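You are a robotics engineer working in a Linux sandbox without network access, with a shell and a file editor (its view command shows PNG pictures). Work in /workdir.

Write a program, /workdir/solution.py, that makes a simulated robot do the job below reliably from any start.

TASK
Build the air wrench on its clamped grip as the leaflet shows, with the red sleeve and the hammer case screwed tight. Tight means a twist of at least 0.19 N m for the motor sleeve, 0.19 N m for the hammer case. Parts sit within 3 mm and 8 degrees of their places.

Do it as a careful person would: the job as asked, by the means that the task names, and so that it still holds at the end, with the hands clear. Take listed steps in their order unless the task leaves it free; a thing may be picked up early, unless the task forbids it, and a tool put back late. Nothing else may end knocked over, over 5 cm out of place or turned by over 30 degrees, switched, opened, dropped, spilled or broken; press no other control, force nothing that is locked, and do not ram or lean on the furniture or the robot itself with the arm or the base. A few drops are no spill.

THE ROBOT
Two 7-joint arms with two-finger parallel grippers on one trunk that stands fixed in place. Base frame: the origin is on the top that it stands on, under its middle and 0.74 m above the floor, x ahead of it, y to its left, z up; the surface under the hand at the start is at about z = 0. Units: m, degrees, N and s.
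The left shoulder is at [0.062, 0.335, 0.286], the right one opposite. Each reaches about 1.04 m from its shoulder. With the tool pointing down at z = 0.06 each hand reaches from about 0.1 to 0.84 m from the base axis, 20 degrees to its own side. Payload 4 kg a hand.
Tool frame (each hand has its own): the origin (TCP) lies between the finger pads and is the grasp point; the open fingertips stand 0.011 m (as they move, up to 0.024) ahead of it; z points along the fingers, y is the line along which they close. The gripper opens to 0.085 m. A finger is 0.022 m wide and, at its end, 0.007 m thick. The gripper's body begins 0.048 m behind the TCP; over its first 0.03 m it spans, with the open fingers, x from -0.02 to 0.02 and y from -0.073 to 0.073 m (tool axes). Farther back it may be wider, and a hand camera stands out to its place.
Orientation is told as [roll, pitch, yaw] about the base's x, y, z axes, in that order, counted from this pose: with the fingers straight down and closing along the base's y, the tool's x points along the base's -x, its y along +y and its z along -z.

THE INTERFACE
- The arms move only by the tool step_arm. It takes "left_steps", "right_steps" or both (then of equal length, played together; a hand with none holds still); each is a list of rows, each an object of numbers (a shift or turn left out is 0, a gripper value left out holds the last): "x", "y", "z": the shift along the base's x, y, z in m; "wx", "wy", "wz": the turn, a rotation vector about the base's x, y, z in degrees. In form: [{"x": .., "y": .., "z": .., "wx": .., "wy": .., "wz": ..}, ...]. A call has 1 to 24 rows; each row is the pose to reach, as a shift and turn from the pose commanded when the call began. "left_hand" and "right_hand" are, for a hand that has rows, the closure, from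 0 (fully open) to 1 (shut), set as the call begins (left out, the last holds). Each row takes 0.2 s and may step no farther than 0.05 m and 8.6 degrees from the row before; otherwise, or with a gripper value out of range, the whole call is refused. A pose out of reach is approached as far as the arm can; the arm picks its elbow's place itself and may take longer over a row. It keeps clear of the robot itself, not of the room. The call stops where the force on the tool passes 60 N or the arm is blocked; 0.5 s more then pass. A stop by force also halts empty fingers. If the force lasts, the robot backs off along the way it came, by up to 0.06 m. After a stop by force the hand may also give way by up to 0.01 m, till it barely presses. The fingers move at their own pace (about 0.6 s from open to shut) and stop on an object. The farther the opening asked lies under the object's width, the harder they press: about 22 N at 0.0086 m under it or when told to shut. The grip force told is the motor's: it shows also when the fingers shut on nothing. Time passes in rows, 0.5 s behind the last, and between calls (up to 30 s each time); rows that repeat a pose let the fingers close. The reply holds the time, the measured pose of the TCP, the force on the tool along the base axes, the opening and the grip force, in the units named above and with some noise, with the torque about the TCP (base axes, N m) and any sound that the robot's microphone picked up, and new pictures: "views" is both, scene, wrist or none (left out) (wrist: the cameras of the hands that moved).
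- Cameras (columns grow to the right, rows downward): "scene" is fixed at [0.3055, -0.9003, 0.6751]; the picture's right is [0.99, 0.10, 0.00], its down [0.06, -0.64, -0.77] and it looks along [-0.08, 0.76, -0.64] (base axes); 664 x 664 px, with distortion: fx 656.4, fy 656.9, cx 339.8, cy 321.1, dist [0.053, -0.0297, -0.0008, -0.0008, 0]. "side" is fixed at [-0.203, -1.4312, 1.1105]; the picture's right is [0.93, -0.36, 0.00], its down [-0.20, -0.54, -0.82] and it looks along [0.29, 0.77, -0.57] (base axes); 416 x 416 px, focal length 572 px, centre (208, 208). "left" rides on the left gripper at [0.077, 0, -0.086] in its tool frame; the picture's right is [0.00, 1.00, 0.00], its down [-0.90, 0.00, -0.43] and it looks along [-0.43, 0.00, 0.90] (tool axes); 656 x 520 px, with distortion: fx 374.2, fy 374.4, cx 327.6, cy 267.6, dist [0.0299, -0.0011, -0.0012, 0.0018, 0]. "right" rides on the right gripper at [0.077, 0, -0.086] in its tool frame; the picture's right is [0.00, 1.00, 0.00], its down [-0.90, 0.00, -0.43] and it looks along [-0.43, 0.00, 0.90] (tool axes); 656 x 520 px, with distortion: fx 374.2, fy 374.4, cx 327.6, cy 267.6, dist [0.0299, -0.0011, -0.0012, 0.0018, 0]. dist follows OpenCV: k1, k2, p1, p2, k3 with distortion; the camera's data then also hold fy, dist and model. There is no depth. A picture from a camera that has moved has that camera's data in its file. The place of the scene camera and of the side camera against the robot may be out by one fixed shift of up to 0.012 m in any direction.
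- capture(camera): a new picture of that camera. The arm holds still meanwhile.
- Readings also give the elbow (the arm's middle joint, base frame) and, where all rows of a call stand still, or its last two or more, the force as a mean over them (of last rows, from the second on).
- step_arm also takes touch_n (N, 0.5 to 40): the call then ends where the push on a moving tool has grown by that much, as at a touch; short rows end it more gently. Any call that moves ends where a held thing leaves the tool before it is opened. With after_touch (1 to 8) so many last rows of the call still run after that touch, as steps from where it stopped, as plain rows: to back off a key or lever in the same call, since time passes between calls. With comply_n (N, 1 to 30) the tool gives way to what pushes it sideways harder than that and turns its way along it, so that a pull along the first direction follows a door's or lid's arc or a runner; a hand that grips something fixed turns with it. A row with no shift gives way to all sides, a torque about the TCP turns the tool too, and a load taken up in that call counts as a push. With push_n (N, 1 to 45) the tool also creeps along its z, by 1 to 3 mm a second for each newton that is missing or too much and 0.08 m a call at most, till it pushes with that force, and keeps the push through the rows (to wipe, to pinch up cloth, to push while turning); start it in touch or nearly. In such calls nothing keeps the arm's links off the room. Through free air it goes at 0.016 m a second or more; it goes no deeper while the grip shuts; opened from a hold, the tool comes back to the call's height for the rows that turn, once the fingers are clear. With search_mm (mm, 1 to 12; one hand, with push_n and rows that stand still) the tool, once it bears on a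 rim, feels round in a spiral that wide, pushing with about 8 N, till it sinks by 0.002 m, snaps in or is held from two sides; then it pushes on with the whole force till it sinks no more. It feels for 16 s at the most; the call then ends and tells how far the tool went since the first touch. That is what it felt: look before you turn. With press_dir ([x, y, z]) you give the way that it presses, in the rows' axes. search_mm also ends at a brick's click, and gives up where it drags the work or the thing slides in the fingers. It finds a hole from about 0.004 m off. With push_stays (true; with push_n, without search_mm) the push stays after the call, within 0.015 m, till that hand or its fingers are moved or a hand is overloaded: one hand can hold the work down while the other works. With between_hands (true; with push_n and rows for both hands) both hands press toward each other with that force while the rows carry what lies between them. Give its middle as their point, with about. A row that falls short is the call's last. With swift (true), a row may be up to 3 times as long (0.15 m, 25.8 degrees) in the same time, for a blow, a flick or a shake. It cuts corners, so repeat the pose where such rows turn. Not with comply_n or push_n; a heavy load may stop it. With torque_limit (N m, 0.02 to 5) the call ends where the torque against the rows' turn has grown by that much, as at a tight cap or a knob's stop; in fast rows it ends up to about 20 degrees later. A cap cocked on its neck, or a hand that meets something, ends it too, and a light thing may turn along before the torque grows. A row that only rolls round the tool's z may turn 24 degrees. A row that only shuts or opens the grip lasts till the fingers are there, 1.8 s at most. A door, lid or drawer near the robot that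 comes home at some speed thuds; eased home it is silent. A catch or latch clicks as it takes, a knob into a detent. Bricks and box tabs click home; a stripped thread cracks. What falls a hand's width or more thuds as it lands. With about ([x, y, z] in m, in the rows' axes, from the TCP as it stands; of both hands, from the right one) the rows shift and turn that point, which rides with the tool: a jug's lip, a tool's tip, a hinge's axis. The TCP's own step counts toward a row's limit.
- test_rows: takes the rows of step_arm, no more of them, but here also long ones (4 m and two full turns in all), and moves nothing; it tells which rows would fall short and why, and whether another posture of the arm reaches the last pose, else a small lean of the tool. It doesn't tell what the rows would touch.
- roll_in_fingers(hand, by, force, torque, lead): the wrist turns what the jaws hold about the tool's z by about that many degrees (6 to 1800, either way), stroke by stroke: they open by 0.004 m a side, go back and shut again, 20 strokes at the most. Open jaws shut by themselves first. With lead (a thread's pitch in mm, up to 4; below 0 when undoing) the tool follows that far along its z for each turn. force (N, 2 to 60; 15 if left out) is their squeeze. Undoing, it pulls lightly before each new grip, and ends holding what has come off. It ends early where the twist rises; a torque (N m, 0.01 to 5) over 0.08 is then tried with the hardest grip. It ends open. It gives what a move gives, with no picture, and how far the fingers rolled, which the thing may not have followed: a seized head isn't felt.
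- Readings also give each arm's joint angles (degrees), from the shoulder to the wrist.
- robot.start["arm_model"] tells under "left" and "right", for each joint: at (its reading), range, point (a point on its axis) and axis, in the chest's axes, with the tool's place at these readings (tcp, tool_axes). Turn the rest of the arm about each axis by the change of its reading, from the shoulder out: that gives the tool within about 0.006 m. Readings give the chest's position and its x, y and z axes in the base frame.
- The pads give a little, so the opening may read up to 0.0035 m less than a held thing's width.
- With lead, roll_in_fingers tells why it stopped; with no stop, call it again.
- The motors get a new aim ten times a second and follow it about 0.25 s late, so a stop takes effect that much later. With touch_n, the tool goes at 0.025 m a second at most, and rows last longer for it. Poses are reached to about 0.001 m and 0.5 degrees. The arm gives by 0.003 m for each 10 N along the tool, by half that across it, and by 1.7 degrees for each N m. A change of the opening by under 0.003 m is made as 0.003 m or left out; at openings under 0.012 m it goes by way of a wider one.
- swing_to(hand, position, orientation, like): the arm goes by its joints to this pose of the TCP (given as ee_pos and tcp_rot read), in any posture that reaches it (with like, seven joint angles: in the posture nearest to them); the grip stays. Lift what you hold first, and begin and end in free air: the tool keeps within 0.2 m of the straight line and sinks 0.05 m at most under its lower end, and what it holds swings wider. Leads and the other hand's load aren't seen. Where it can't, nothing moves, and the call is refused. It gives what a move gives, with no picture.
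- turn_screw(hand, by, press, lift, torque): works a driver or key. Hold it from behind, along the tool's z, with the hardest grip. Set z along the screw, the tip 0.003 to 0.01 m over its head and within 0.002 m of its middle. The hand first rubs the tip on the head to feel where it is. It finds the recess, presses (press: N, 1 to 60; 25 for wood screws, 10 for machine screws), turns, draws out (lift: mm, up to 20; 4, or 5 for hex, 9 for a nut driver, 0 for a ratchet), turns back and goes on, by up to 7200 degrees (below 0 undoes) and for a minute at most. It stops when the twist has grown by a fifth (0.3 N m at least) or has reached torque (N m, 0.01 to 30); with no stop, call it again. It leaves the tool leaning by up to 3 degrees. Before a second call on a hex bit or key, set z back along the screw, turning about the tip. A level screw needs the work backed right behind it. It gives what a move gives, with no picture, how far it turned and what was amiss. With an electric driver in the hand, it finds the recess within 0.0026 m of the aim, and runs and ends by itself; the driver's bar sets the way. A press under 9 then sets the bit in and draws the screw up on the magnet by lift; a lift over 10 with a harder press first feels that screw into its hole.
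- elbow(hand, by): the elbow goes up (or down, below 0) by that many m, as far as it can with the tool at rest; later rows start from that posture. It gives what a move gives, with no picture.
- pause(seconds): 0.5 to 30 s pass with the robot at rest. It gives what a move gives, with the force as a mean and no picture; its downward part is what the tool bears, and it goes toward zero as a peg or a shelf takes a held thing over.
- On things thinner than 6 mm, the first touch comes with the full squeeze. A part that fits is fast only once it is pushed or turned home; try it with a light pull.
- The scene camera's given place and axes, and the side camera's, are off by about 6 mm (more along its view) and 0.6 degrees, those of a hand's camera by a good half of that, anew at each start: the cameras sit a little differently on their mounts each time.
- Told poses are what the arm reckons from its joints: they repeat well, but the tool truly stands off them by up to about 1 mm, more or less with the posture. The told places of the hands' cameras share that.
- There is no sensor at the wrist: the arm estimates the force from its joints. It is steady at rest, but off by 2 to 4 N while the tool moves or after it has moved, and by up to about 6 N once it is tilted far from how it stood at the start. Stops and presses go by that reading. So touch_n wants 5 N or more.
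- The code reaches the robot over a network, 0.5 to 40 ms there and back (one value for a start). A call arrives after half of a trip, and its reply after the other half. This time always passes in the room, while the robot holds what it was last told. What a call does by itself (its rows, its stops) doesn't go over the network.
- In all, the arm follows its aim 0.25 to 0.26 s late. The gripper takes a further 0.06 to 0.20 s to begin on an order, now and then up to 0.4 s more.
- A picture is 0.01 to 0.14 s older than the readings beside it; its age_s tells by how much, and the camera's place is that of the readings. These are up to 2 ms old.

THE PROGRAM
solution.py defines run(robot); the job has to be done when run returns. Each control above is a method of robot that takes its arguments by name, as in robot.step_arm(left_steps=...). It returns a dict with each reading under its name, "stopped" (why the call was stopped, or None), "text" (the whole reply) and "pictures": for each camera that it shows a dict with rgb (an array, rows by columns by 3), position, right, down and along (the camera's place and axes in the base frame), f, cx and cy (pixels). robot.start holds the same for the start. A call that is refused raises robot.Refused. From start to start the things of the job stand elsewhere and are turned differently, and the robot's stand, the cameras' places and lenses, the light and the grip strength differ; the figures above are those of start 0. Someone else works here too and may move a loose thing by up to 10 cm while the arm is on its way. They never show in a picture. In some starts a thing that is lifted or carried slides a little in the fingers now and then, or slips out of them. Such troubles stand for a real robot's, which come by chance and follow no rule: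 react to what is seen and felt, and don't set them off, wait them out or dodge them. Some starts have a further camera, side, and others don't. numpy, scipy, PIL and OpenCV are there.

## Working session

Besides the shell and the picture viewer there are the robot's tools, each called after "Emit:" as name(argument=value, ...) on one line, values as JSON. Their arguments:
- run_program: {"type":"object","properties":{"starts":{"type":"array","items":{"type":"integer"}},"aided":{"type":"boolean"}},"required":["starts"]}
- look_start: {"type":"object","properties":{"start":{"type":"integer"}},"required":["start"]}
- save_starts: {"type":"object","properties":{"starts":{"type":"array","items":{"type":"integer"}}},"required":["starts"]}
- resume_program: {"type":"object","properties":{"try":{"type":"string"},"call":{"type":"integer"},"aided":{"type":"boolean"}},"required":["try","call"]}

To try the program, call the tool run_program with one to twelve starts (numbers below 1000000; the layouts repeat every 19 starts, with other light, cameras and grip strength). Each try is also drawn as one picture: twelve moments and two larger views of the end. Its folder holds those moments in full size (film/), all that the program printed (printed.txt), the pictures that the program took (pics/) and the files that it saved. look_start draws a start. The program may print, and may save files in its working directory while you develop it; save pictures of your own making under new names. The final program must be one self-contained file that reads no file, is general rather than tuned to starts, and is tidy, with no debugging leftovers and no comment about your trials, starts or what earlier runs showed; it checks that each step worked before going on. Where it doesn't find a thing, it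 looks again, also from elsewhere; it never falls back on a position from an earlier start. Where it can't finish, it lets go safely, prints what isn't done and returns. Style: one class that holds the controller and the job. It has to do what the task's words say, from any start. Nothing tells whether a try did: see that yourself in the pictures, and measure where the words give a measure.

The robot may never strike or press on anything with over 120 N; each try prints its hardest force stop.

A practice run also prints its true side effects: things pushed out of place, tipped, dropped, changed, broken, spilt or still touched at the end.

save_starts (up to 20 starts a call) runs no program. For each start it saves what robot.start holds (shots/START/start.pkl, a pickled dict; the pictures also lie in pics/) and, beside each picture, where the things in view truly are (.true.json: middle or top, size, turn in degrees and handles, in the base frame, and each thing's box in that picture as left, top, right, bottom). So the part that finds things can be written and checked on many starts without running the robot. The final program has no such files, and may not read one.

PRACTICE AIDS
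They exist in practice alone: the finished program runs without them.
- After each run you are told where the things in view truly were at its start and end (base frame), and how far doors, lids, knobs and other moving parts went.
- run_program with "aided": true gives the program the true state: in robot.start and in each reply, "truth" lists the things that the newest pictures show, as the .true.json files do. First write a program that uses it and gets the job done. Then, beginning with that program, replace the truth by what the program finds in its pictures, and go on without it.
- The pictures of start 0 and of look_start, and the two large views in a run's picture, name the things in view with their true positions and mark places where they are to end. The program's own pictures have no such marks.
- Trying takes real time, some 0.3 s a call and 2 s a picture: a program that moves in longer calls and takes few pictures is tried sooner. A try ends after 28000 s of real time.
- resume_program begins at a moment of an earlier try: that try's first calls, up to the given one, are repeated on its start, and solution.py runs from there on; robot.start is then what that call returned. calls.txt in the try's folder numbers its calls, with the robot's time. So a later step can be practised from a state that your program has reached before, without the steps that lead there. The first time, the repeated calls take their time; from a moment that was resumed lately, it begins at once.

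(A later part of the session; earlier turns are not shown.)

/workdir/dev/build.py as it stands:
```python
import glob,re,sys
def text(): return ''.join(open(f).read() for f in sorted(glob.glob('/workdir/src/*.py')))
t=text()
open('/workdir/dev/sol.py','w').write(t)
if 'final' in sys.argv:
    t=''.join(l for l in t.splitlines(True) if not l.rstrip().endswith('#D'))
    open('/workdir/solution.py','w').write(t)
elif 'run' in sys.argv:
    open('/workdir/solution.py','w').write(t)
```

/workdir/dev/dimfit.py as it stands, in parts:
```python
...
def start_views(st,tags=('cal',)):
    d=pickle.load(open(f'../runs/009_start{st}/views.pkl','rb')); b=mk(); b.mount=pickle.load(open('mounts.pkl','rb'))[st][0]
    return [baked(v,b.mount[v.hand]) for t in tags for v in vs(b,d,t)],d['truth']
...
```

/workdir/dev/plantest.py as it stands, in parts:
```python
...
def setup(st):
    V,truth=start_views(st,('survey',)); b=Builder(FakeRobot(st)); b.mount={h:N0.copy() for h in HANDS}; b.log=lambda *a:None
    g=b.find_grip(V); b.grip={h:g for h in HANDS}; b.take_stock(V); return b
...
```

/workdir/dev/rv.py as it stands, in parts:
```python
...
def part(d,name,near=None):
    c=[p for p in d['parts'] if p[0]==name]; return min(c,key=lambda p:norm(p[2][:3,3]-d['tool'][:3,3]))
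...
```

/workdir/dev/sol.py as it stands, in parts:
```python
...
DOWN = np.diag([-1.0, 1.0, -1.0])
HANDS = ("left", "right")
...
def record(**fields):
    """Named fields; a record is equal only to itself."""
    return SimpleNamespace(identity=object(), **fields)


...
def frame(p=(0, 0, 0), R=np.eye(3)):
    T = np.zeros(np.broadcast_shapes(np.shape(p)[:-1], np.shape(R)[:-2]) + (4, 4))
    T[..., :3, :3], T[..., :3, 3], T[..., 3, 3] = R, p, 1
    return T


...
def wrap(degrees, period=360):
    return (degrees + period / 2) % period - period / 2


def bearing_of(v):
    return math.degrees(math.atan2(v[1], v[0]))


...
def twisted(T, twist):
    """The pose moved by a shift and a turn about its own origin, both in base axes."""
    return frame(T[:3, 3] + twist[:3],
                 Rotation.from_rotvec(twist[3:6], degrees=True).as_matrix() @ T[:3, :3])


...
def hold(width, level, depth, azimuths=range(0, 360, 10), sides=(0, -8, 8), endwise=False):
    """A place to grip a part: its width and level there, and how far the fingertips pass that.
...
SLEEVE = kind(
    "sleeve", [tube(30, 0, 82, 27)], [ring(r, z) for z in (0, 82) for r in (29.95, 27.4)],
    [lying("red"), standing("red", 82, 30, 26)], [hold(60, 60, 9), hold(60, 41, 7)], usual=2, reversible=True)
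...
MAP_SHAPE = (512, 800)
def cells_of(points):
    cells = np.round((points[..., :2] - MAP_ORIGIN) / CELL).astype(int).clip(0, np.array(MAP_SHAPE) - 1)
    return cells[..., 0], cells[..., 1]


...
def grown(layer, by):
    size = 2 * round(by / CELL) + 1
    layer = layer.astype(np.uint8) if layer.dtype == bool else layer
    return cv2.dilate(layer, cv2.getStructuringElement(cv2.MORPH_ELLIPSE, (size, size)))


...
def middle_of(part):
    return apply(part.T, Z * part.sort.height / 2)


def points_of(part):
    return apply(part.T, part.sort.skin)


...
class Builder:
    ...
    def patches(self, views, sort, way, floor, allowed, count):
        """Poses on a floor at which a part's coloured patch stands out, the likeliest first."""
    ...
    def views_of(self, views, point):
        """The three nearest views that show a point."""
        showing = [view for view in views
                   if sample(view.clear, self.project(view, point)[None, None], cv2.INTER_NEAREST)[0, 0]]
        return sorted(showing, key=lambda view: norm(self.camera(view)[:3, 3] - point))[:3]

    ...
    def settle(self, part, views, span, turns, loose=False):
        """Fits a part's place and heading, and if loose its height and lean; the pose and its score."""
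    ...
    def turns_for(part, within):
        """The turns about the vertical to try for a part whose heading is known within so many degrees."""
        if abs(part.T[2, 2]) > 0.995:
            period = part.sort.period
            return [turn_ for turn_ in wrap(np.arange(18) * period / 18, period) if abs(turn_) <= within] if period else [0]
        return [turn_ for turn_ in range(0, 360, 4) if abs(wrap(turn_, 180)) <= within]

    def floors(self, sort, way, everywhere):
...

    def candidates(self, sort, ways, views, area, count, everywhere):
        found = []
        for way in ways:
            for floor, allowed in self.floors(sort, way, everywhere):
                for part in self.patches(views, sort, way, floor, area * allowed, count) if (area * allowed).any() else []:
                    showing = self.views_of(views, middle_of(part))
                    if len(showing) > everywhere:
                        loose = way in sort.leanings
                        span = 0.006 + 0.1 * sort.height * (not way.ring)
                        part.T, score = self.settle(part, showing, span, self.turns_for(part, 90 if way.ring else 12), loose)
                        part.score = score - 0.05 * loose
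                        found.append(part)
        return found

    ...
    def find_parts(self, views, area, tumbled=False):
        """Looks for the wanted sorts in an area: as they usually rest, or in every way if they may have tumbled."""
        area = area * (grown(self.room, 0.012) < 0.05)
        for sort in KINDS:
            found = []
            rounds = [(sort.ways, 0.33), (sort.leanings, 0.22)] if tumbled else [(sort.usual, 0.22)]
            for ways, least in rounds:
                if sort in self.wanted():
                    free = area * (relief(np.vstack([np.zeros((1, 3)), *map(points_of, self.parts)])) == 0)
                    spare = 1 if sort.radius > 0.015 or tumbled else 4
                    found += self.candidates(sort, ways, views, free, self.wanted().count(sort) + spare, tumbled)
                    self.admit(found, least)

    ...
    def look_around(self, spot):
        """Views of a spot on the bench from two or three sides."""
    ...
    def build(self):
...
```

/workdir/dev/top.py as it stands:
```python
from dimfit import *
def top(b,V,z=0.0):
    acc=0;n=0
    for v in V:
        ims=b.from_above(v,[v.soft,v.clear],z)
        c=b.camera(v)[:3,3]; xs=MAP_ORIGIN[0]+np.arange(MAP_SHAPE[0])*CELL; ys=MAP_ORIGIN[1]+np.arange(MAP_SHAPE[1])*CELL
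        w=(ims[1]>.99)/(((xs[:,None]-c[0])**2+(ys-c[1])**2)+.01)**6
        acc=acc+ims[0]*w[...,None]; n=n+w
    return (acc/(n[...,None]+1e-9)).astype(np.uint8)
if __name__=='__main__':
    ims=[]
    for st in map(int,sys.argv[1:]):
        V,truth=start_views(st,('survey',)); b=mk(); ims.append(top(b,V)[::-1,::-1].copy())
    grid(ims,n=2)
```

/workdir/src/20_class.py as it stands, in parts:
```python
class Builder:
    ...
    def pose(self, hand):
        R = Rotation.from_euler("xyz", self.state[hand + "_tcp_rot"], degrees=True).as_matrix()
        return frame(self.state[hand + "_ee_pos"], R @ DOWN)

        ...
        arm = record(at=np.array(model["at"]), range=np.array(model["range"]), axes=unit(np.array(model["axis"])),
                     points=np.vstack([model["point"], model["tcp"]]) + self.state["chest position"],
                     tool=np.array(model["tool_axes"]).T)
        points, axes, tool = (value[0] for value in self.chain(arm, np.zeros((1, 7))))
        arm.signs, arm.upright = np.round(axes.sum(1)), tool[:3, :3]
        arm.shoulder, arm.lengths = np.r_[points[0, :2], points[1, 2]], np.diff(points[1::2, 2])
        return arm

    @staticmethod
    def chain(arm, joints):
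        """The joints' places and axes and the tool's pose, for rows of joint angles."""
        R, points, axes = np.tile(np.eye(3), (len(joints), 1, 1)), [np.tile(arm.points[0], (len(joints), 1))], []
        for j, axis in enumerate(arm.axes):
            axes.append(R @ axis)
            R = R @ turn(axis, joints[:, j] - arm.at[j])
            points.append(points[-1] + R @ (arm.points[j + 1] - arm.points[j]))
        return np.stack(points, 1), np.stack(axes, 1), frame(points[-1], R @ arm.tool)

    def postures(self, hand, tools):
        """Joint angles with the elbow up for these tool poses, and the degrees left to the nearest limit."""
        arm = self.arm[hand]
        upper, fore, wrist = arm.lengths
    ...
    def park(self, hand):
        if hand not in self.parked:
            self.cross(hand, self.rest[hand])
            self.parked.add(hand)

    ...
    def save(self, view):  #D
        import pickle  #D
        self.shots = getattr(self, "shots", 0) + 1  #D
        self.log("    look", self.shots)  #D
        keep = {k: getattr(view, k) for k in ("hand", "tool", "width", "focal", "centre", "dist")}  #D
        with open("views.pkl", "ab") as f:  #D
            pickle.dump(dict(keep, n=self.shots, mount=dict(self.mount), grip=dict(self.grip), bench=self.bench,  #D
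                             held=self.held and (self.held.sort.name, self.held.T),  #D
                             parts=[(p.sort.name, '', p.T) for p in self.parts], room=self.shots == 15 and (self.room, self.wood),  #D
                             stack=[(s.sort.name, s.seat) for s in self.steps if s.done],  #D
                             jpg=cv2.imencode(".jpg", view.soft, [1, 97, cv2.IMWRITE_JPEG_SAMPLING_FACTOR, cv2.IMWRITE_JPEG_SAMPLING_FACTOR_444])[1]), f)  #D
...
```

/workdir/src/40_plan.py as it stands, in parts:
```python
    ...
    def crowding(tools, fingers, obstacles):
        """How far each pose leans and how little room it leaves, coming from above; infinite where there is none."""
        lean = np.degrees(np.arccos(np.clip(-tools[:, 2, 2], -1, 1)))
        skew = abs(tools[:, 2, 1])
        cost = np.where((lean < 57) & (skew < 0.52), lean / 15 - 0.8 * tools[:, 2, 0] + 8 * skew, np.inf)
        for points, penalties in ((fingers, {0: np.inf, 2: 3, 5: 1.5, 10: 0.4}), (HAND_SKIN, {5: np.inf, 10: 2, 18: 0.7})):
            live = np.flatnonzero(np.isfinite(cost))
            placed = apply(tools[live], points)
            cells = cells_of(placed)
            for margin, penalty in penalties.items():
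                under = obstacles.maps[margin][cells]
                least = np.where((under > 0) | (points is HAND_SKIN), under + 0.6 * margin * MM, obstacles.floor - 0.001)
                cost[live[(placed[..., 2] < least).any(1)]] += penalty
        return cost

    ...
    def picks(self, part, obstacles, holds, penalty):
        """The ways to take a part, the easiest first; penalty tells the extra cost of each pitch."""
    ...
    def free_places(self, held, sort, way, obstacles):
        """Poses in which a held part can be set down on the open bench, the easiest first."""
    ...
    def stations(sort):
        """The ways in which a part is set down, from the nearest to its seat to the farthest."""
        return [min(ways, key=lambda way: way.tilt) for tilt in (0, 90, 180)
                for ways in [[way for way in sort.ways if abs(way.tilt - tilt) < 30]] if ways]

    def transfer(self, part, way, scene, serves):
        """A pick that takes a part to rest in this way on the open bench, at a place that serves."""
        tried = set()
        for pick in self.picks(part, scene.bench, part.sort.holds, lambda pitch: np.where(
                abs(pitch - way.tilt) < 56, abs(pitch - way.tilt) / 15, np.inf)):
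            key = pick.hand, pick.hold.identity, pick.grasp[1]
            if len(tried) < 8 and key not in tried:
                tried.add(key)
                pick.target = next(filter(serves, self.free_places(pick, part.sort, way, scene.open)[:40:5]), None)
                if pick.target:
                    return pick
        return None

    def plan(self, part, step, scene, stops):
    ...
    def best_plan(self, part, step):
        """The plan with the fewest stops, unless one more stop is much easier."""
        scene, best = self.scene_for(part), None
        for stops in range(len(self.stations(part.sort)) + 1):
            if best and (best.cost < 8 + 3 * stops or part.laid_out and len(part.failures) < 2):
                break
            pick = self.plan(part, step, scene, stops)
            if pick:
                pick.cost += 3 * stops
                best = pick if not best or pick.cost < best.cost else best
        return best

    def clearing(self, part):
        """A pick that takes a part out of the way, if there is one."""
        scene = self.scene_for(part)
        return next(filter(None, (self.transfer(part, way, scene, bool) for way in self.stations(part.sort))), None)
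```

```bash
cd /workdir && python3 - <<'E'
def sub(p,a,b):
    t=open(p).read(); assert a in t,(p,a); open(p,'w').write(t.replace(a,b))
sub('src/40_plan.py','''    def transfer(self, part, way, scene, serves):
        """A pick that takes a part to rest in this way on the open bench, at a place that serves."""
        tried = set()
        for pick in self.picks(part, scene.bench, part.sort.holds, lambda pitch: np.where(
                abs(pitch - way.tilt) < 56, abs(pitch - way.tilt) / 15, np.inf)):
            key = pick.hand, pick.hold.identity, pick.grasp[1]
            if len(tried) < 8 and key not in tried:
                tried.add(key)
                pick.target = next(filter(serves, self.free_places(pick, part.sort, way, scene.open)[:40:5]), None)
                if pick.target:
                    return pick
        return None
''','''    def transfer(self, part, way, scene, sequel):
        """A pick that takes a part to rest in this way on the open bench, where its sequel is easiest."""
        tried = set()
        for pick in self.picks(part, scene.bench, part.sort.holds, lambda pitch: self.leaning(abs(pitch - way.tilt))):
            key = pick.hand, pick.hold.identity, pick.grasp[1]
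            if len(tried) < 8 and key not in tried:
                tried.add(key)
                least = np.inf
                for rank, target in enumerate(self.free_places(pick, part.sort, way, scene.open)[:40:5]):
                    following = sequel(target) if least > 3 + 0.3 * rank else None
                    if following and following.cost + 0.3 * rank < least:
                        least, pick.target = following.cost + 0.3 * rank, target
                if pick.target:
                    return pick
        return None
''')
sub('src/40_plan.py','''    @staticmethod
    def crowding(tools, fingers, obstacles):''','''    @staticmethod
    def leaning(degrees):
        """The cost of a tool that leans so far."""
        return np.where(degrees < 56, degrees / 15 + (degrees / 55) ** 4, np.inf)

    def crowding(self, tools, fingers, obstacles):''')
sub('src/40_plan.py',"cost = np.where((lean < 57) & (skew < 0.52), lean / 15 - 0.8 * tools[:, 2, 0] + 8 * skew, np.inf)","cost = np.where(skew < 0.52, self.leaning(lean) - 0.8 * tools[:, 2, 0] + 8 * skew, np.inf)")
sub('src/40_plan.py',"return next(filter(None, (self.transfer(part, way, scene, bool) for way in self.stations(part.sort))), None)","picks = (self.transfer(part, way, scene, lambda _: record(cost=0)) for way in self.stations(part.sort))\n        return next(filter(None, picks), None)")
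sub('src/40_plan.py',"best.cost < 8 + 3 * stops","best.cost < 9 + 3 * stops")
sub('src/20_class.py',"pickle.dump(dict(keep, n=self.shots,","pickle.dump(dict(keep, n=self.shots, truth=self.state.get('truth'),")
E
cd dev; python3 build.py; cat > t.py <<'E'
from plantest import *
V,truth=start_views(5,('survey',)); b=setup(5)
for w in SLEEVE.ways:
  for p in b.patches(V,SLEEVE,w,b.bench,np.ones(MAP_SHAPE),2):
    sh=b.views_of(V,middle_of(p)); print(w.tilt,middle_of(p),p.merit,len(sh),bearing_of(p.T[:3,2]), b.room[cells_of(middle_of(p))], grown(b.room,.012)[cells_of(middle_of(p))])
    for within in (12,90):
        T,s=b.settle(p,sh,.014,b.turns_for(p,within)); print('  ',s,bearing_of(T[:3,2]))
E
python3 t.py
```

```text
90 [ 0.07 -0.17  0.03] 0.6256973147392273 3 135.0 0.0 0.0
   0.14908426501935876 138.12250955565872
   0.5174764739773382 -142.15730506979253
90 [ 0.03 -0.21  0.03] 0.40642258524894714 1 105.00000000000001 0.0 0.0
   0.06882250405722186 -81.66207330259884
   0.13212523075763855 -158.57516794976834
```

```bash
cd /workdir && python3 - <<'E'
def sub(p,a,b):
    t=open(p).read(); assert a in t,(p,a); open(p,'w').write(t.replace(a,b))
p='src/32_find.py'
sub(p,'''        if abs(part.T[2, 2]) > 0.995:
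            period = part.sort.period
            return [turn_ for turn_ in wrap(np.arange(18) * period / 18, period) if abs(turn_) <= within] if period else [0]
        return [turn_ for turn_ in range(0, 360, 4) if abs(wrap(turn_, 180)) <= within]
''','''        if not upright(part):
            turns = np.arange(0, 360, 4 if part.sort.height > 0.035 else 9)
            return turns[abs(wrap(turns, 180)) <= within]
        turns = np.unique(np.arange(-9, 9) * part.sort.period / 18)
        return turns[abs(turns) <= within]
''')
sub(p,"def candidates(self, sort, ways, views, area, count, everywhere):","def candidates(self, sort, ways, within, views, area, count, everywhere):")
sub(p,"self.turns_for(part, 90 if way.ring else 12)","self.turns_for(part, 90 if way.ring else within)")
sub(p,'''            rounds = [(sort.ways, 0.33), (sort.leanings, 0.22)] if tumbled else [(sort.usual, 0.22)]
            for ways, least in rounds:''','''            rounds = [(sort.usual, 12, 0.26), (sort.usual, 90, 0.19)]
            if tumbled:
                rounds = [(sort.ways, 90, 0.33), (sort.leanings, 20 if sort.height > 2 * sort.radius else 90, 0.22)]
            for ways, within, least in rounds:''')
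sub(p,"self.candidates(sort, ways, views,","self.candidates(sort, ways, within, views,")
sub('src/14_maps.py','def points_of(part):','def upright(part):\n    return abs(part.T[2, 2]) > 0.995\n\n\ndef points_of(part):')
sub('src/50_job.py',"abs(part.T[2, 2]) > 0.995","upright(part)")
E
cd dev; python3 build.py run;  (timeout 400 python3 plantest.py 5 1 & timeout 400 python3 plantest.py 8 3; wait) 2>&1 | tail -40; python3 -m pyflakes sol.py 2>&1 | head
```

```text
8 5s 9s [] || | slee r w60 p55 s0 10.6>0 | anvi l w20 p-90 s0 6.3>96 | anvi r w20 p-45 s0 10.3 | case r w54 p50 s0 11.9>0
5 9s 9s [] | spri l w16 p0 s-8 2.0>0 || | vane r w3 p0 s-4 5.6 | bear r w28 p-15 s0 6.5>0 | slee l w60 p-55 s0 10.2>0 | pin r w8 p-30 s0 8.0>0 | anvi l w20 p-50 s0 10.4 | case l w54 p-45 s0 11.9>0
3 4s 13s [] || | slee l w60 p-50 s0 9.9>0 | anvi l w20 p-120 s0 8.8>96 | anvi l w20 p55 s0 11.7 | case r w54 p50 s0 11.8>0
1 6s 8s [] || | slee r w60 p-55 s0 14.5>0 | pin r w8 p0 s8 5.4 | anvi r w20 p-105 s0 6.0>96 | anvi l w20 p50 s0 11.1 | case l w55 p-105 s0 9.3>94 | case r w54 p55 s0 12.1>0
python3.13: No module named pyflakes
```

```bash
cd /workdir/dev && cat > dry.py <<'E'
"dry run: perfect kinematics, stubbed vision; catches typos, counts detours"
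from plantest import *
import os
class Sim:
    class Refused(Exception): pass
    def __init__(s,b): s.b=b; s.st=dict(b.robot.start); s.T={h:b.pose(h) for h in HANDS}; s.n=0
    def out(s,h,stop=None):
        T=s.T[h]; s.st[h+'_ee_pos']=T[:3,3].tolist(); s.st[h+'_tcp_rot']=Rotation.from_matrix(T[:3,:3]@DOWN).as_euler('xyz',degrees=True).tolist()
        s.st[h+'_joint angles']=s.b.postures(h,T[None])[0][0].tolist(); s.st.update(stopped=stop,text='',time=s.st['time']+1); return dict(s.st)
    def step_arm(s,**k):
        h='left' if 'left_steps' in k else 'right'; r=k[h+'_steps']; assert len(r)<=24; r=r[-1]
        s.T[h]=twisted(s.T[h],np.array([r.get(a,0) for a in('x','y','z','wx','wy','wz')]))
        if h+'_hand' in k: s.st[h+'_gripper_width']=.085*(1-k[h+'_hand']) if k[h+'_hand']<1 else s.w
        return s.out(h)
    def swing_to(s,hand,position,orientation,like): s.T[hand]=frame(position,Rotation.from_euler('xyz',orientation,degrees=True).as_matrix()@DOWN); return s.out(hand)
    def roll_in_fingers(s,hand,**k): return s.out(hand,'torque asked for')
    def capture(s,camera): s.n+=1; return dict(s.st)
os.chdir('/workdir/dev')
for st in map(int,sys.argv[1:]):
    b=setup(st); sim=Sim(b); b.robot=sim; L=[]; t0=time.time()
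    b.log=lambda *a:L.append(' '.join(map(str,a))); b.save=lambda v:None; b.get_ready=lambda:True
    for h in HANDS: b.park(h)
    b.fit=lambda body,T,*a,**k:(T,.6); b.align=lambda body,T,*a,**k:(T,.5)
    take=b.take
    def tk(p,k): sim.w=k.hold.width; take(p,k)
    b.take=tk; b.build(); print(st,all(s.done for s in b.steps),sim.n,'looks %.0fs'%(time.time()-t0),[l[:60] for l in L if any(w in l for w in('DETOUR','MISHAP','FAILED','STOP'))])
    if st==0: print([b.look_around(np.array(p)).__len__() for p in([.14,-.3],[.3,0],[.65,.5],[.14,0.05],[.65,-.6])])
E
(timeout 500 python3 dry.py 0 1 2 & timeout 500 python3 dry.py 3 6 10; wait) 2>&1 | tail -30
```

```text
0 True 66 looks 9s []
[3, 3, 3, 3, 3]
1 True 68 looks 10s []
2 True 68 looks 11s []
3 True 66 looks 7s []
6 True 72 looks 13s []
10 True 70 looks 11s []
```

Emit:
run_program(starts=[0,1,3,12,13,14,15,16,17,18], aided=true)

```text
start 0: the program ran to its end; ended at 2802 s after 1096 calls; force stops 0; side effects: none; picture: runs/011_start0/film.png
truly, at the start (base frame, m): sealed bearing middle [0.203, -0.114, 0.005], turned 110.0 degrees; sealed bearing middle [0.382, -0.182, 0.005], turned -67.0 degrees; bronze end plate middle [0.497, 0.121, 0.006], turned -7.0 degrees; vane rotor middle [0.408, -0.006, 0.041], turned -143.0 degrees; motor cylinder middle [0.24, 0.125, 0.02], turned 80.0 degrees; vane middle [0.39, 0.216, 0.023], turned 9.0 degrees; vane middle [0.396, 0.181, 0.023], turned 9.0 degrees; vane middle [0.401, 0.147, 0.023], turned 9.0 degrees; vane middle [0.407, 0.112, 0.023], turned 9.0 degrees; vane middle [0.412, 0.077, 0.023], turned 9.0 degrees; vane middle [0.418, 0.043, 0.023], turned 9.0 degrees; alloy end plate middle [0.285, 0.262, 0.006], turned -58.0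 degrees; hammer cage middle [0.188, -0.281, 0.022], turned 112.0 degrees; cam bush middle [0.342, -0.23, 0.006], turned -24.0 degrees; hammer pin middle [0.422, -0.166, 0.015], turned -155.0 degrees; hammer pin middle [0.218, -0.381, 0.015], turned 102.0 degrees
truly, at the end (base frame, m): sealed bearing middle [0.303, -0.125, 0.043], turned 99.0 degrees; sealed bearing middle [0.303, -0.125, 0.105], turned -77.0 degrees; bronze end plate middle [0.303, -0.125, 0.048], turned -81.0 degrees; vane rotor middle [0.303, -0.125, 0.082], turned -135.0 degrees; alloy end plate middle [0.303, -0.125, 0.1], turned -81.0 degrees; hammer cage middle [0.303, -0.125, 0.132], turned 68.0 degrees; cam spring middle [0.303, -0.125, 0.145], turned 71.0 degrees; drive anvil middle [0.297, -0.116, 0.165], turned -142.0 degrees; motor sleeve middle [0.302, -0.125, 0.075], turned -54.0 degrees; hammer case middle [0.282, 0.118, 0.041], turned 54.0 degrees; green cell middle [0.401, -0.601, 0.025], turned -81.0 degrees; green cell middle [0.408, -0.643, 0.025], turned -81.0 degrees; green cell middle [0.454, -0.593, 0.025], turned -81.0 degrees; green cell middle [0.461, -0.634, 0.025], turned -81.0 degrees; green cell middle [0.414, -0.684, 0.025], turned -81.0 degrees; green cell middle [0.468, -0.676, 0.025], turned -81.0 degrees
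Trying again: the vane is not in the fingers
Trying again: the case doesn't go in
Trying again: the case doesn't go in
Trying again: the case doesn't go in
Trying again: the case doesn't go in
Trying again: the case is not where it was
Trying again: the case doesn't go in
Trying again: the case doesn't go in
Trying again: the case doesn't go in
Trying again: the case doesn't go in
Trying again: the case doesn't go in
Trying again: the case doesn't go in
Trying again: the case doesn't go in
Trying again: the case is not where it was
Gave up: no attempt led anywhere. Not built in: case

start 1: the program ran to its end; ended at 1373 s after 649 calls; force stops 0; side effects: none; picture: runs/011_start1/film.png
truly, at the start (base frame, m): sealed bearing middle [0.459, 0.147, 0.005], turned -13.0 degrees; sealed bearing middle [0.51, 0.296, 0.005], turned -111.0 degrees; bronze end plate middle [0.207, 0.066, 0.006], turned 155.0 degrees; vane rotor middle [0.36, -0.027, 0.041], turned -53.0 degrees; motor cylinder middle [0.187, 0.183, 0.02], turned 48.0 degrees; vane middle [0.39, 0.216, 0.023], turned 9.0 degrees; vane middle [0.396, 0.181, 0.023], turned 9.0 degrees; vane middle [0.401, 0.147, 0.023], turned 9.0 degrees; vane middle [0.407, 0.112, 0.023], turned 9.0 degrees; vane middle [0.412, 0.077, 0.023], turned 9.0 degrees; vane middle [0.418, 0.043, 0.023], turned 9.0 degrees; alloy end plate middle [0.242, -0.215, 0.006], turned 165.0 degrees; hammer cage middle [0.406, -0.191, 0.022], turned -167.0 degrees; cam bush middle [0.163, -0.03, 0.006], turned 139.0 degrees; hammer pin middle [0.381, -0.451, 0.015], turned -50.0 degrees; hammer pin middle [0.648, -0.424, 0.015], turned -129.0 degrees
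truly, at the end (base frame, m): sealed bearing middle [0.302, -0.125, 0.043], turned 49.0 degrees; sealed bearing middle [0.302, -0.125, 0.105], turned -171.0 degrees; bronze end plate middle [0.302, -0.125, 0.048], turned 99.0 degrees; vane rotor middle [0.302, -0.125, 0.082], turned -77.0 degrees; motor cylinder middle [0.302, -0.125, 0.074], turned 99.0 degrees; alloy end plate middle [0.302, -0.125, 0.1], turned 99.0 degrees; hammer cage middle [0.302, -0.125, 0.132], turned -79.0 degrees; cam bush middle [0.302, -0.125, 0.13], turned 111.0 degrees; cam spring middle [0.301, -0.125, 0.145], turned 78.0 degrees; drive anvil middle [0.302, -0.125, 0.169], turned -93.0 degrees; motor sleeve middle [0.302, -0.125, 0.075], turned -79.0 degrees; hammer case middle [0.302, -0.125, 0.149], turned -40.0 degrees; green cell middle [0.401, -0.601, 0.025], turned -81.0 degrees; green cell middle [0.408, -0.643, 0.025], turned -81.0 degrees; green cell middle [0.455, -0.593, 0.025], turned -81.0 degrees; green cell middle [0.461, -0.634, 0.025], turned -81.0 degrees
Trying again: the bearing is not in the fingers
Trying again: the bearing is not in the fingers
Trying again: the bearing is not in the fingers
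Trying again: the vane is not in the fingers
Trying again: the sleeve is turned
Trying again: the right arm was held up
Trying again: the sleeve is not where it was
Trying again: the sleeve is not in the fingers
Trying again: the case is not where it was

start 3: the program ran to its end; ended at 787 s after 510 calls; force stops 0; side effects: none; picture: runs/011_start3/film.png
truly, at the start (base frame, m): sealed bearing middle [0.274, 0.325, 0.005], turned 93.0 degrees; sealed bearing middle [0.273, 0.165, 0.005], turned -88.0 degrees; bronze end plate middle [0.3, -0.04, 0.006], turned 91.0 degrees; vane rotor middle [0.376, -0.084, 0.041], turned 150.0 degrees; motor cylinder middle [0.439, 0.279, 0.02], turned -21.0 degrees; vane middle [0.34, 0.366, 0.023], turned 9.0 degrees; vane middle [0.346, 0.331, 0.023], turned 9.0 degrees; vane middle [0.351, 0.297, 0.023], turned 9.0 degrees; vane middle [0.357, 0.262, 0.023], turned 9.0 degrees; vane middle [0.362, 0.227, 0.023], turned 9.0 degrees; vane middle [0.368, 0.193, 0.023], turned 9.0 degrees; alloy end plate middle [0.481, 0.373, 0.006], turned -170.0 degrees; hammer cage middle [0.136, -0.026, 0.022], turned -28.0 degrees; cam bush middle [0.437, 0.2, 0.006], turned -138.0 degrees; hammer pin middle [0.505, -0.279, 0.015], turned 40.0 degrees; hammer pin middle [0.326, -0.33, 0.015], turned -9.0 degrees
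truly, at the end (base frame, m): sealed bearing middle [0.12, 0.141, 0.005], turned 113.0 degrees; sealed bearing middle [0.252, 0.026, 0.043], turned -59.0 degrees; bronze end plate middle [0.252, 0.026, 0.048], turned 99.0 degrees; vane rotor middle [0.252, 0.026, 0.082], turned 159.0 degrees; motor cylinder middle [0.252, 0.026, 0.074], turned -81.0 degrees; vane middle [0.348, 0.313, 0.018], turned 9.0 degrees; alloy end plate middle [0.12, -0.08, 0.006], turned 105.0 degrees; hammer cage middle [0.22, 0.18, 0.022], turned -20.0 degrees; cam bush middle [0.22, -0.14, 0.006], turned 122.0 degrees; hammer pin middle [0.505, -0.279, 0.015], turned 40.0 degrees; hammer pin middle [0.326, -0.33, 0.015], turned -9.0 degrees; cam spring middle [0.461, 0.059, 0.009], turned -84.0 degrees; drive anvil middle [0.146, -0.273, 0.013], turned -18.0 degrees; motor sleeve middle [0.329, -0.201, 0.03], turned 161.0 degrees; hammer case middle [0.257, -0.33, 0.028], turned 13.0 degrees; green cell middle [0.364, -0.534, 0.025], turned -81.0 degrees
Trying again: the vane is not in the fingers
Trying again: the vane is not in the fingers
Gave up: no attempt led anywhere. Not built in: vane, alloy plate, bearing, sleeve, cage, pin, pin, bush, spring, anvil, case

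start 12: the program ran to its end; ended at 2603 s after 936 calls; force stops 0; side effects: none; picture: runs/011_start12/film.png
truly, at the start (base frame, m): sealed bearing middle [0.153, 0.332, 0.005], turned 93.0 degrees; sealed bearing middle [0.163, 0.509, 0.005], turned -51.0 degrees; bronze end plate middle [0.109, 0.225, 0.006], turned 57.0 degrees; vane rotor middle [0.334, -0.013, 0.041], turned -171.0 degrees; motor cylinder middle [0.22, 0.425, 0.02], turned 84.0 degrees; vane middle [0.34, 0.466, 0.023], turned 9.0 degrees; vane middle [0.346, 0.431, 0.023], turned 9.0 degrees; vane middle [0.351, 0.397, 0.023], turned 9.0 degrees; vane middle [0.357, 0.362, 0.023], turned 9.0 degrees; vane middle [0.362, 0.327, 0.023], turned 9.0 degrees; vane middle [0.368, 0.293, 0.023], turned 9.0 degrees; alloy end plate middle [0.164, 0.09, 0.006], turned 69.0 degrees; hammer cage middle [0.256, -0.051, 0.022], turned 1.0 degrees; cam bush middle [0.374, 0.225, 0.006], turned -99.0 degrees; hammer pin middle [0.439, 0.125, 0.015], turned 6.0 degrees; hammer pin middle [0.426, 0.196, 0.015], turned 1.0 degrees
truly, at the end (base frame, m): sealed bearing middle [0.253, 0.126, 0.105], turned 153.0 degrees; sealed bearing middle [0.253, 0.126, 0.043], turned -114.0 degrees; bronze end plate middle [0.253, 0.126, 0.048], turned -81.0 degrees; vane rotor middle [0.253, 0.126, 0.082], turned -142.0 degrees; motor cylinder middle [0.253, 0.126, 0.074], turned -81.0 degrees; vane middle [0.238, 0.123, 0.074], turned 8.0 degrees; vane middle [0.245, 0.136, 0.074], turned -52.0 degrees; vane middle [0.258, 0.139, 0.074], turned -110.0 degrees; vane middle [0.266, 0.128, 0.074], turned -170.0 degrees; vane middle [0.248, 0.113, 0.074], turned -111.0 degrees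; alloy end plate middle [0.253, 0.126, 0.1], turned 99.0 degrees; hammer cage middle [0.253, 0.126, 0.132], turned 77.0 degrees; cam bush middle [0.253, 0.126, 0.13], turned -133.0 degrees; cam spring middle [0.253, 0.127, 0.145], turned 104.0 degrees; drive anvil middle [0.247, 0.135, 0.165], turned -144.0 degrees; motor sleeve middle [0.252, 0.125, 0.075], turned -80.0 degrees
Trying again: the vane is not where it was
Trying again: the case doesn't go in
Trying again: the case doesn't go in
Trying again: the case doesn't go in
Trying again: the case is not where it was
Gave up: the case is nowhere to be seen. Not built in: case

start 13: the program ran to its end; ended at 1078 s after 543 calls; force stops 0; side effects: none; picture: runs/011_start13/film.png
truly, at the start (base frame, m): sealed bearing middle [0.272, 0.189, 0.005], turned 168.0 degrees; sealed bearing middle [0.198, -0.049, 0.005], turned 4.0 degrees; bronze end plate middle [0.108, -0.11, 0.006], turned -146.0 degrees; vane rotor middle [0.188, -0.311, 0.041], turned -37.0 degrees; motor cylinder middle [0.254, 0.069, 0.02], turned -115.0 degrees; vane middle [0.39, 0.216, 0.023], turned 9.0 degrees; vane middle [0.396, 0.181, 0.023], turned 9.0 degrees; vane middle [0.401, 0.147, 0.023], turned 9.0 degrees; vane middle [0.407, 0.112, 0.023], turned 9.0 degrees; vane middle [0.412, 0.077, 0.023], turned 9.0 degrees; vane middle [0.418, 0.043, 0.023], turned 9.0 degrees; alloy end plate middle [0.283, -0.017, 0.006], turned 74.0 degrees; hammer cage middle [0.606, -0.348, 0.022], turned 166.0 degrees; cam bush middle [0.329, -0.18, 0.006], turned -153.0 degrees; hammer pin middle [0.327, -0.373, 0.015], turned 173.0 degrees; hammer pin middle [0.324, -0.401, 0.015], turned 39.0 degrees
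truly, at the end (base frame, m): sealed bearing middle [0.302, -0.125, 0.105], turned 138.0 degrees; sealed bearing middle [0.302, -0.125, 0.043], turned 43.0 degrees; bronze end plate middle [0.302, -0.124, 0.048], turned -81.0 degrees; vane rotor middle [0.302, -0.125, 0.082], turned -81.0 degrees; motor cylinder middle [0.302, -0.125, 0.074], turned -82.0 degrees; alloy end plate middle [0.302, -0.125, 0.1], turned 99.0 degrees; hammer cage middle [0.302, -0.125, 0.132], turned -81.0 degrees; cam bush middle [0.302, -0.125, 0.13], turned -171.0 degrees; cam spring middle [0.302, -0.125, 0.145], turned 31.0 degrees; drive anvil middle [0.302, -0.125, 0.169], turned -83.0 degrees; motor sleeve middle [0.302, -0.125, 0.075], turned -4.0 degrees; hammer case middle [0.302, -0.125, 0.149], turned 79.0 degrees; green cell middle [0.401, -0.601, 0.025], turned -81.0 degrees; green cell middle [0.408, -0.643, 0.025], turned -81.0 degrees; green cell middle [0.454, -0.593, 0.025], turned -81.0 degrees; green cell middle [0.461, -0.634, 0.025], turned -81.0 degrees
Trying again: the sleeve is not where it was
Trying again: the right arm was held up
Trying again: the right arm was held up

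start 14: the program ran to its end; ended at 760 s after 307 calls; force stops 0; side effects: none; picture: runs/011_start14/film.png
truly, at the start (base frame, m): sealed bearing middle [0.511, -0.11, 0.005], turned 90.0 degrees; sealed bearing middle [0.122, 0.102, 0.005], turned -171.0 degrees; bronze end plate middle [0.316, -0.012, 0.006], turned -128.0 degrees; vane rotor middle [0.214, -0.136, 0.041], turned 26.0 degrees; motor cylinder middle [0.472, 0.278, 0.02], turned 26.0 degrees; vane middle [0.39, 0.216, 0.023], turned 9.0 degrees; vane middle [0.396, 0.181, 0.023], turned 9.0 degrees; vane middle [0.401, 0.147, 0.023], turned 9.0 degrees; vane middle [0.407, 0.112, 0.023], turned 9.0 degrees; vane middle [0.412, 0.077, 0.023], turned 9.0 degrees; vane middle [0.418, 0.043, 0.023], turned 9.0 degrees; alloy end plate middle [0.492, 0.066, 0.006], turned -98.0 degrees; hammer cage middle [0.161, -0.289, 0.022], turned 29.0 degrees; cam bush middle [0.418, -0.306, 0.006], turned -88.0 degrees; hammer pin middle [0.426, -0.356, 0.015], turned -118.0 degrees; hammer pin middle [0.213, -0.419, 0.015], turned 48.0 degrees
truly, at the end (base frame, m): sealed bearing middle [0.302, -0.125, 0.105], turned 178.0 degrees; sealed bearing middle [0.302, -0.125, 0.043], turned -151.0 degrees; bronze end plate middle [0.302, -0.125, 0.048], turned -81.0 degrees; vane rotor middle [0.302, -0.125, 0.082], turned 37.0 degrees; motor cylinder middle [0.302, -0.125, 0.074], turned -81.0 degrees; alloy end plate middle [0.302, -0.125, 0.1], turned -81.0 degrees; hammer cage middle [0.161, -0.289, 0.022], turned 29.0 degrees; cam bush middle [0.418, -0.306, 0.006], turned -88.0 degrees; hammer pin middle [0.426, -0.356, 0.015], turned -118.0 degrees; hammer pin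 middle [0.213, -0.419, 0.015], turned 48.0 degrees; cam spring middle [0.158, -0.1, 0.009], turned -46.0 degrees; drive anvil middle [0.431, -0.463, 0.012], turned 16.0 degrees; motor sleeve middle [0.302, -0.125, 0.076], turned -95.0 degrees; hammer case middle [0.305, -0.375, 0.028], turned -32.0 degrees; green cell middle [0.401, -0.601, 0.025], turned -81.0 degrees; green cell middle [0.408, -0.643, 0.025], turned -81.0 degrees
Gave up: the sleeve doesn't come tight. Not built in: sleeve, cage, pin, pin, bush, spring, anvil, case

start 15: the program ran to its end; ended at 778 s after 316 calls; force stops 0; side effects: none; picture: runs/011_start15/film.png
truly, at the start (base frame, m): sealed bearing middle [0.313, 0.104, 0.005], turned 41.0 degrees; sealed bearing middle [0.47, 0.265, 0.005], turned 177.0 degrees; bronze end plate middle [0.101, 0.202, 0.006], turned -29.0 degrees; vane rotor middle [0.541, -0.348, 0.041], turned -105.0 degrees; motor cylinder middle [0.274, 0.246, 0.02], turned 155.0 degrees; vane middle [0.34, 0.266, 0.023], turned 9.0 degrees; vane middle [0.346, 0.231, 0.023], turned 9.0 degrees; vane middle [0.351, 0.197, 0.023], turned 9.0 degrees; vane middle [0.357, 0.162, 0.023], turned 9.0 degrees; vane middle [0.362, 0.127, 0.023], turned 9.0 degrees; vane middle [0.368, 0.093, 0.023], turned 9.0 degrees; alloy end plate middle [0.417, 0.043, 0.006], turned -157.0 degrees; hammer cage middle [0.216, 0.123, 0.022], turned -101.0 degrees; cam bush middle [0.308, -0.331, 0.006], turned -149.0 degrees; hammer pin middle [0.382, -0.461, 0.015], turned -62.0 degrees; hammer pin middle [0.536, -0.3, 0.015], turned 55.0 degrees
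truly, at the end (base frame, m): sealed bearing middle [0.252, -0.075, 0.105], turned 0.0 degrees; sealed bearing middle [0.252, -0.075, 0.043], turned 106.0 degrees; bronze end plate middle [0.252, -0.075, 0.048], turned 99.0 degrees; vane rotor middle [0.252, -0.075, 0.082], turned -23.0 degrees; motor cylinder middle [0.252, -0.075, 0.074], turned 99.0 degrees; vane middle [0.244, -0.063, 0.074], turned -55.0 degrees; vane middle [0.258, -0.063, 0.074], turned 65.0 degrees; vane middle [0.247, -0.087, 0.074], turned -113.0 degrees; vane middle [0.236, -0.077, 0.074], turned 7.0 degrees; vane middle [0.266, -0.073, 0.074], turned 7.0 degrees; alloy end plate middle [0.252, -0.074, 0.1], turned -81.0 degrees; hammer cage middle [0.216, 0.123, 0.022], turned -101.0 degrees; cam bush middle [0.308, -0.331, 0.006], turned -149.0 degrees; hammer pin middle [0.382, -0.461, 0.015], turned -62.0 degrees; hammer pin middle [0.536, -0.3, 0.015], turned 55.0 degrees; cam spring middle [0.303, -0.285, 0.009], turned 136.0 degrees
Gave up: the sleeve doesn't come tight. Not built in: sleeve, cage, pin, pin, bush, spring, anvil, case

start 16: the program ran to its end; ended at 2159 s after 712 calls; force stops 0; side effects: none; picture: runs/011_start16/film.png
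truly, at the start (base frame, m): sealed bearing middle [0.475, 0.048, 0.005], turned -113.0 degrees; sealed bearing middle [0.222, -0.139, 0.005], turned -91.0 degrees; bronze end plate middle [0.449, -0.035, 0.006], turned 31.0 degrees; vane rotor middle [0.264, -0.416, 0.041], turned -169.0 degrees; motor cylinder middle [0.178, 0.2, 0.02], turned 27.0 degrees; vane middle [0.39, 0.216, 0.023], turned 9.0 degrees; vane middle [0.396, 0.181, 0.023], turned 9.0 degrees; vane middle [0.401, 0.147, 0.023], turned 9.0 degrees; vane middle [0.407, 0.112, 0.023], turned 9.0 degrees; vane middle [0.412, 0.077, 0.023], turned 9.0 degrees; vane middle [0.418, 0.043, 0.023], turned 9.0 degrees; alloy end plate middle [0.309, 0.25, 0.006], turned -137.0 degrees; hammer cage middle [0.305, -0.215, 0.022], turned -62.0 degrees; cam bush middle [0.232, -0.07, 0.006], turned 118.0 degrees; hammer pin middle [0.465, -0.49, 0.015], turned -106.0 degrees; hammer pin middle [0.348, -0.282, 0.015], turned -158.0 degrees
truly, at the end (base frame, m): sealed bearing middle [0.302, -0.125, 0.105], turned 175.0 degrees; sealed bearing middle [0.302, -0.125, 0.043], turned -43.0 degrees; bronze end plate middle [0.302, -0.125, 0.048], turned 99.0 degrees; vane rotor middle [0.302, -0.125, 0.082], turned -139.0 degrees; motor cylinder middle [0.302, -0.125, 0.074], turned 99.0 degrees; vane middle [0.287, -0.128, 0.074], turned 9.0 degrees; vane middle [0.293, -0.115, 0.074], turned -48.0 degrees; vane middle [0.311, -0.135, 0.074], turned -46.0 degrees; vane middle [0.298, -0.138, 0.074], turned -107.0 degrees; vane middle [0.307, -0.111, 0.074], turned -109.0 degrees; vane middle [0.316, -0.123, 0.074], turned 10.0 degrees; alloy end plate middle [0.302, -0.125, 0.1], turned 99.0 degrees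; hammer cage middle [0.302, -0.125, 0.132], turned -81.0 degrees; cam bush middle [0.302, -0.124, 0.13], turned 60.0 degrees; hammer pin middle [0.305, -0.14, 0.139], turned -33.0 degrees; hammer pin middle [0.299, -0.11, 0.139], turned -128.0 degrees
Trying again: the cylinder is not where it was
Trying again: the vane is turned
Trying again: the anvil is not where it was
Trying again: the anvil is not where it was
Trying again: the anvil is not where it was
Trying again: the anvil is not where it was
Gave up: the anvil is nowhere to be seen. Not built in: anvil, case

start 17: the program ran to its end; ended at 1039 s after 526 calls; force stops 0; side effects: none; picture: runs/011_start17/film.png
truly, at the start (base frame, m): sealed bearing middle [0.049, 0.091, 0.005], turned 153.0 degrees; sealed bearing middle [0.192, 0.445, 0.005], turned -54.0 degrees; bronze end plate middle [0.089, -0.133, 0.006], turned -118.0 degrees; vane rotor middle [0.258, 0.096, 0.041], turned -146.0 degrees; motor cylinder middle [0.17, 0.156, 0.02], turned 91.0 degrees; vane middle [0.29, 0.316, 0.023], turned 9.0 degrees; vane middle [0.296, 0.281, 0.023], turned 9.0 degrees; vane middle [0.301, 0.247, 0.023], turned 9.0 degrees; vane middle [0.307, 0.212, 0.023], turned 9.0 degrees; vane middle [0.312, 0.177, 0.023], turned 9.0 degrees; vane middle [0.318, 0.143, 0.023], turned 9.0 degrees; alloy end plate middle [0.159, 0.298, 0.006], turned 152.0 degrees; hammer cage middle [0.131, 0.028, 0.022], turned -17.0 degrees; cam bush middle [0.235, -0.244, 0.006], turned 99.0 degrees; hammer pin middle [0.272, -0.255, 0.015], turned 29.0 degrees; hammer pin middle [0.271, -0.226, 0.015], turned -46.0 degrees
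truly, at the end (base frame, m): sealed bearing middle [0.202, -0.025, 0.105], turned -155.0 degrees; bronze end plate middle [0.203, -0.025, 0.048], turned -81.0 degrees; vane rotor middle [0.202, -0.025, 0.082], turned -139.0 degrees; motor cylinder middle [0.203, -0.025, 0.074], turned 99.0 degrees; alloy end plate middle [0.202, -0.025, 0.1], turned -81.0 degrees; hammer cage middle [0.202, -0.025, 0.132], turned -81.0 degrees; cam bush middle [0.202, -0.025, 0.13], turned 95.0 degrees; drive anvil middle [0.202, -0.025, 0.169], turned -78.0 degrees; motor sleeve middle [0.202, -0.025, 0.075], turned 2.0 degrees; hammer case middle [0.202, -0.025, 0.149], turned -19.0 degrees; green cell middle [0.308, -0.543, 0.025], turned -81.0 degrees; green cell middle [0.301, -0.501, 0.025], turned -81.0 degrees; green cell middle [0.361, -0.534, 0.025], turned -81.0 degrees; green cell middle [0.354, -0.493, 0.025], turned -81.0 degrees; green cell middle [0.314, -0.584, 0.025], turned -81.0 degrees; green cell middle [0.368, -0.576, 0.025], turned -81.0 degrees

start 18: the program ran to its end; ended at 1148 s after 594 calls; force stops 0; side effects: none; picture: runs/011_start18/film.png
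truly, at the start (base frame, m): sealed bearing middle [0.078, -0.009, 0.005], turned -109.0 degrees; sealed bearing middle [0.39, -0.245, 0.005], turned -3.0 degrees; bronze end plate middle [0.459, -0.039, 0.006], turned 68.0 degrees; vane rotor middle [0.291, -0.53, 0.041], turned -87.0 degrees; motor cylinder middle [0.297, 0.058, 0.02], turned 30.0 degrees; vane middle [0.39, 0.216, 0.023], turned 9.0 degrees; vane middle [0.396, 0.181, 0.023], turned 9.0 degrees; vane middle [0.401, 0.147, 0.023], turned 9.0 degrees; vane middle [0.407, 0.112, 0.023], turned 9.0 degrees; vane middle [0.412, 0.077, 0.023], turned 9.0 degrees; vane middle [0.418, 0.043, 0.023], turned 9.0 degrees; alloy end plate middle [0.208, 0.211, 0.006], turned 178.0 degrees; hammer cage middle [0.139, 0.039, 0.022], turned -167.0 degrees; cam bush middle [0.635, -0.291, 0.006], turned 178.0 degrees; hammer pin middle [0.373, -0.384, 0.015], turned 176.0 degrees; hammer pin middle [0.268, -0.444, 0.015], turned 90.0 degrees
truly, at the end (base frame, m): sealed bearing middle [0.303, -0.124, 0.105], turned -130.0 degrees; sealed bearing middle [0.302, -0.125, 0.043], turned -44.0 degrees; bronze end plate middle [0.302, -0.125, 0.048], turned 99.0 degrees; vane rotor middle [0.302, -0.125, 0.082], turned -23.0 degrees; motor cylinder middle [0.302, -0.125, 0.074], turned 99.0 degrees; vane middle [0.316, -0.123, 0.074], turned 6.0 degrees; alloy end plate middle [0.303, -0.124, 0.1], turned -81.0 degrees; hammer cage middle [0.303, -0.124, 0.132], turned -80.0 degrees; cam bush middle [0.302, -0.124, 0.13], turned -90.0 degrees; hammer pin middle [0.306, -0.139, 0.139], turned -126.0 degrees; hammer pin middle [0.3, -0.109, 0.139], turned 165.0 degrees; cam spring middle [0.302, -0.124,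 0.145], turned 137.0 degrees; drive anvil middle [0.576, -0.336, 0.013], turned 55.0 degrees; motor sleeve middle [0.302, -0.125, 0.075], turned 81.0 degrees; hammer case middle [0.302, -0.125, 0.149], turned 67.0 degrees; green cell middle [0.401, -0.601, 0.025], turned -81.0 degrees
Trying again: the case doesn't go in
```

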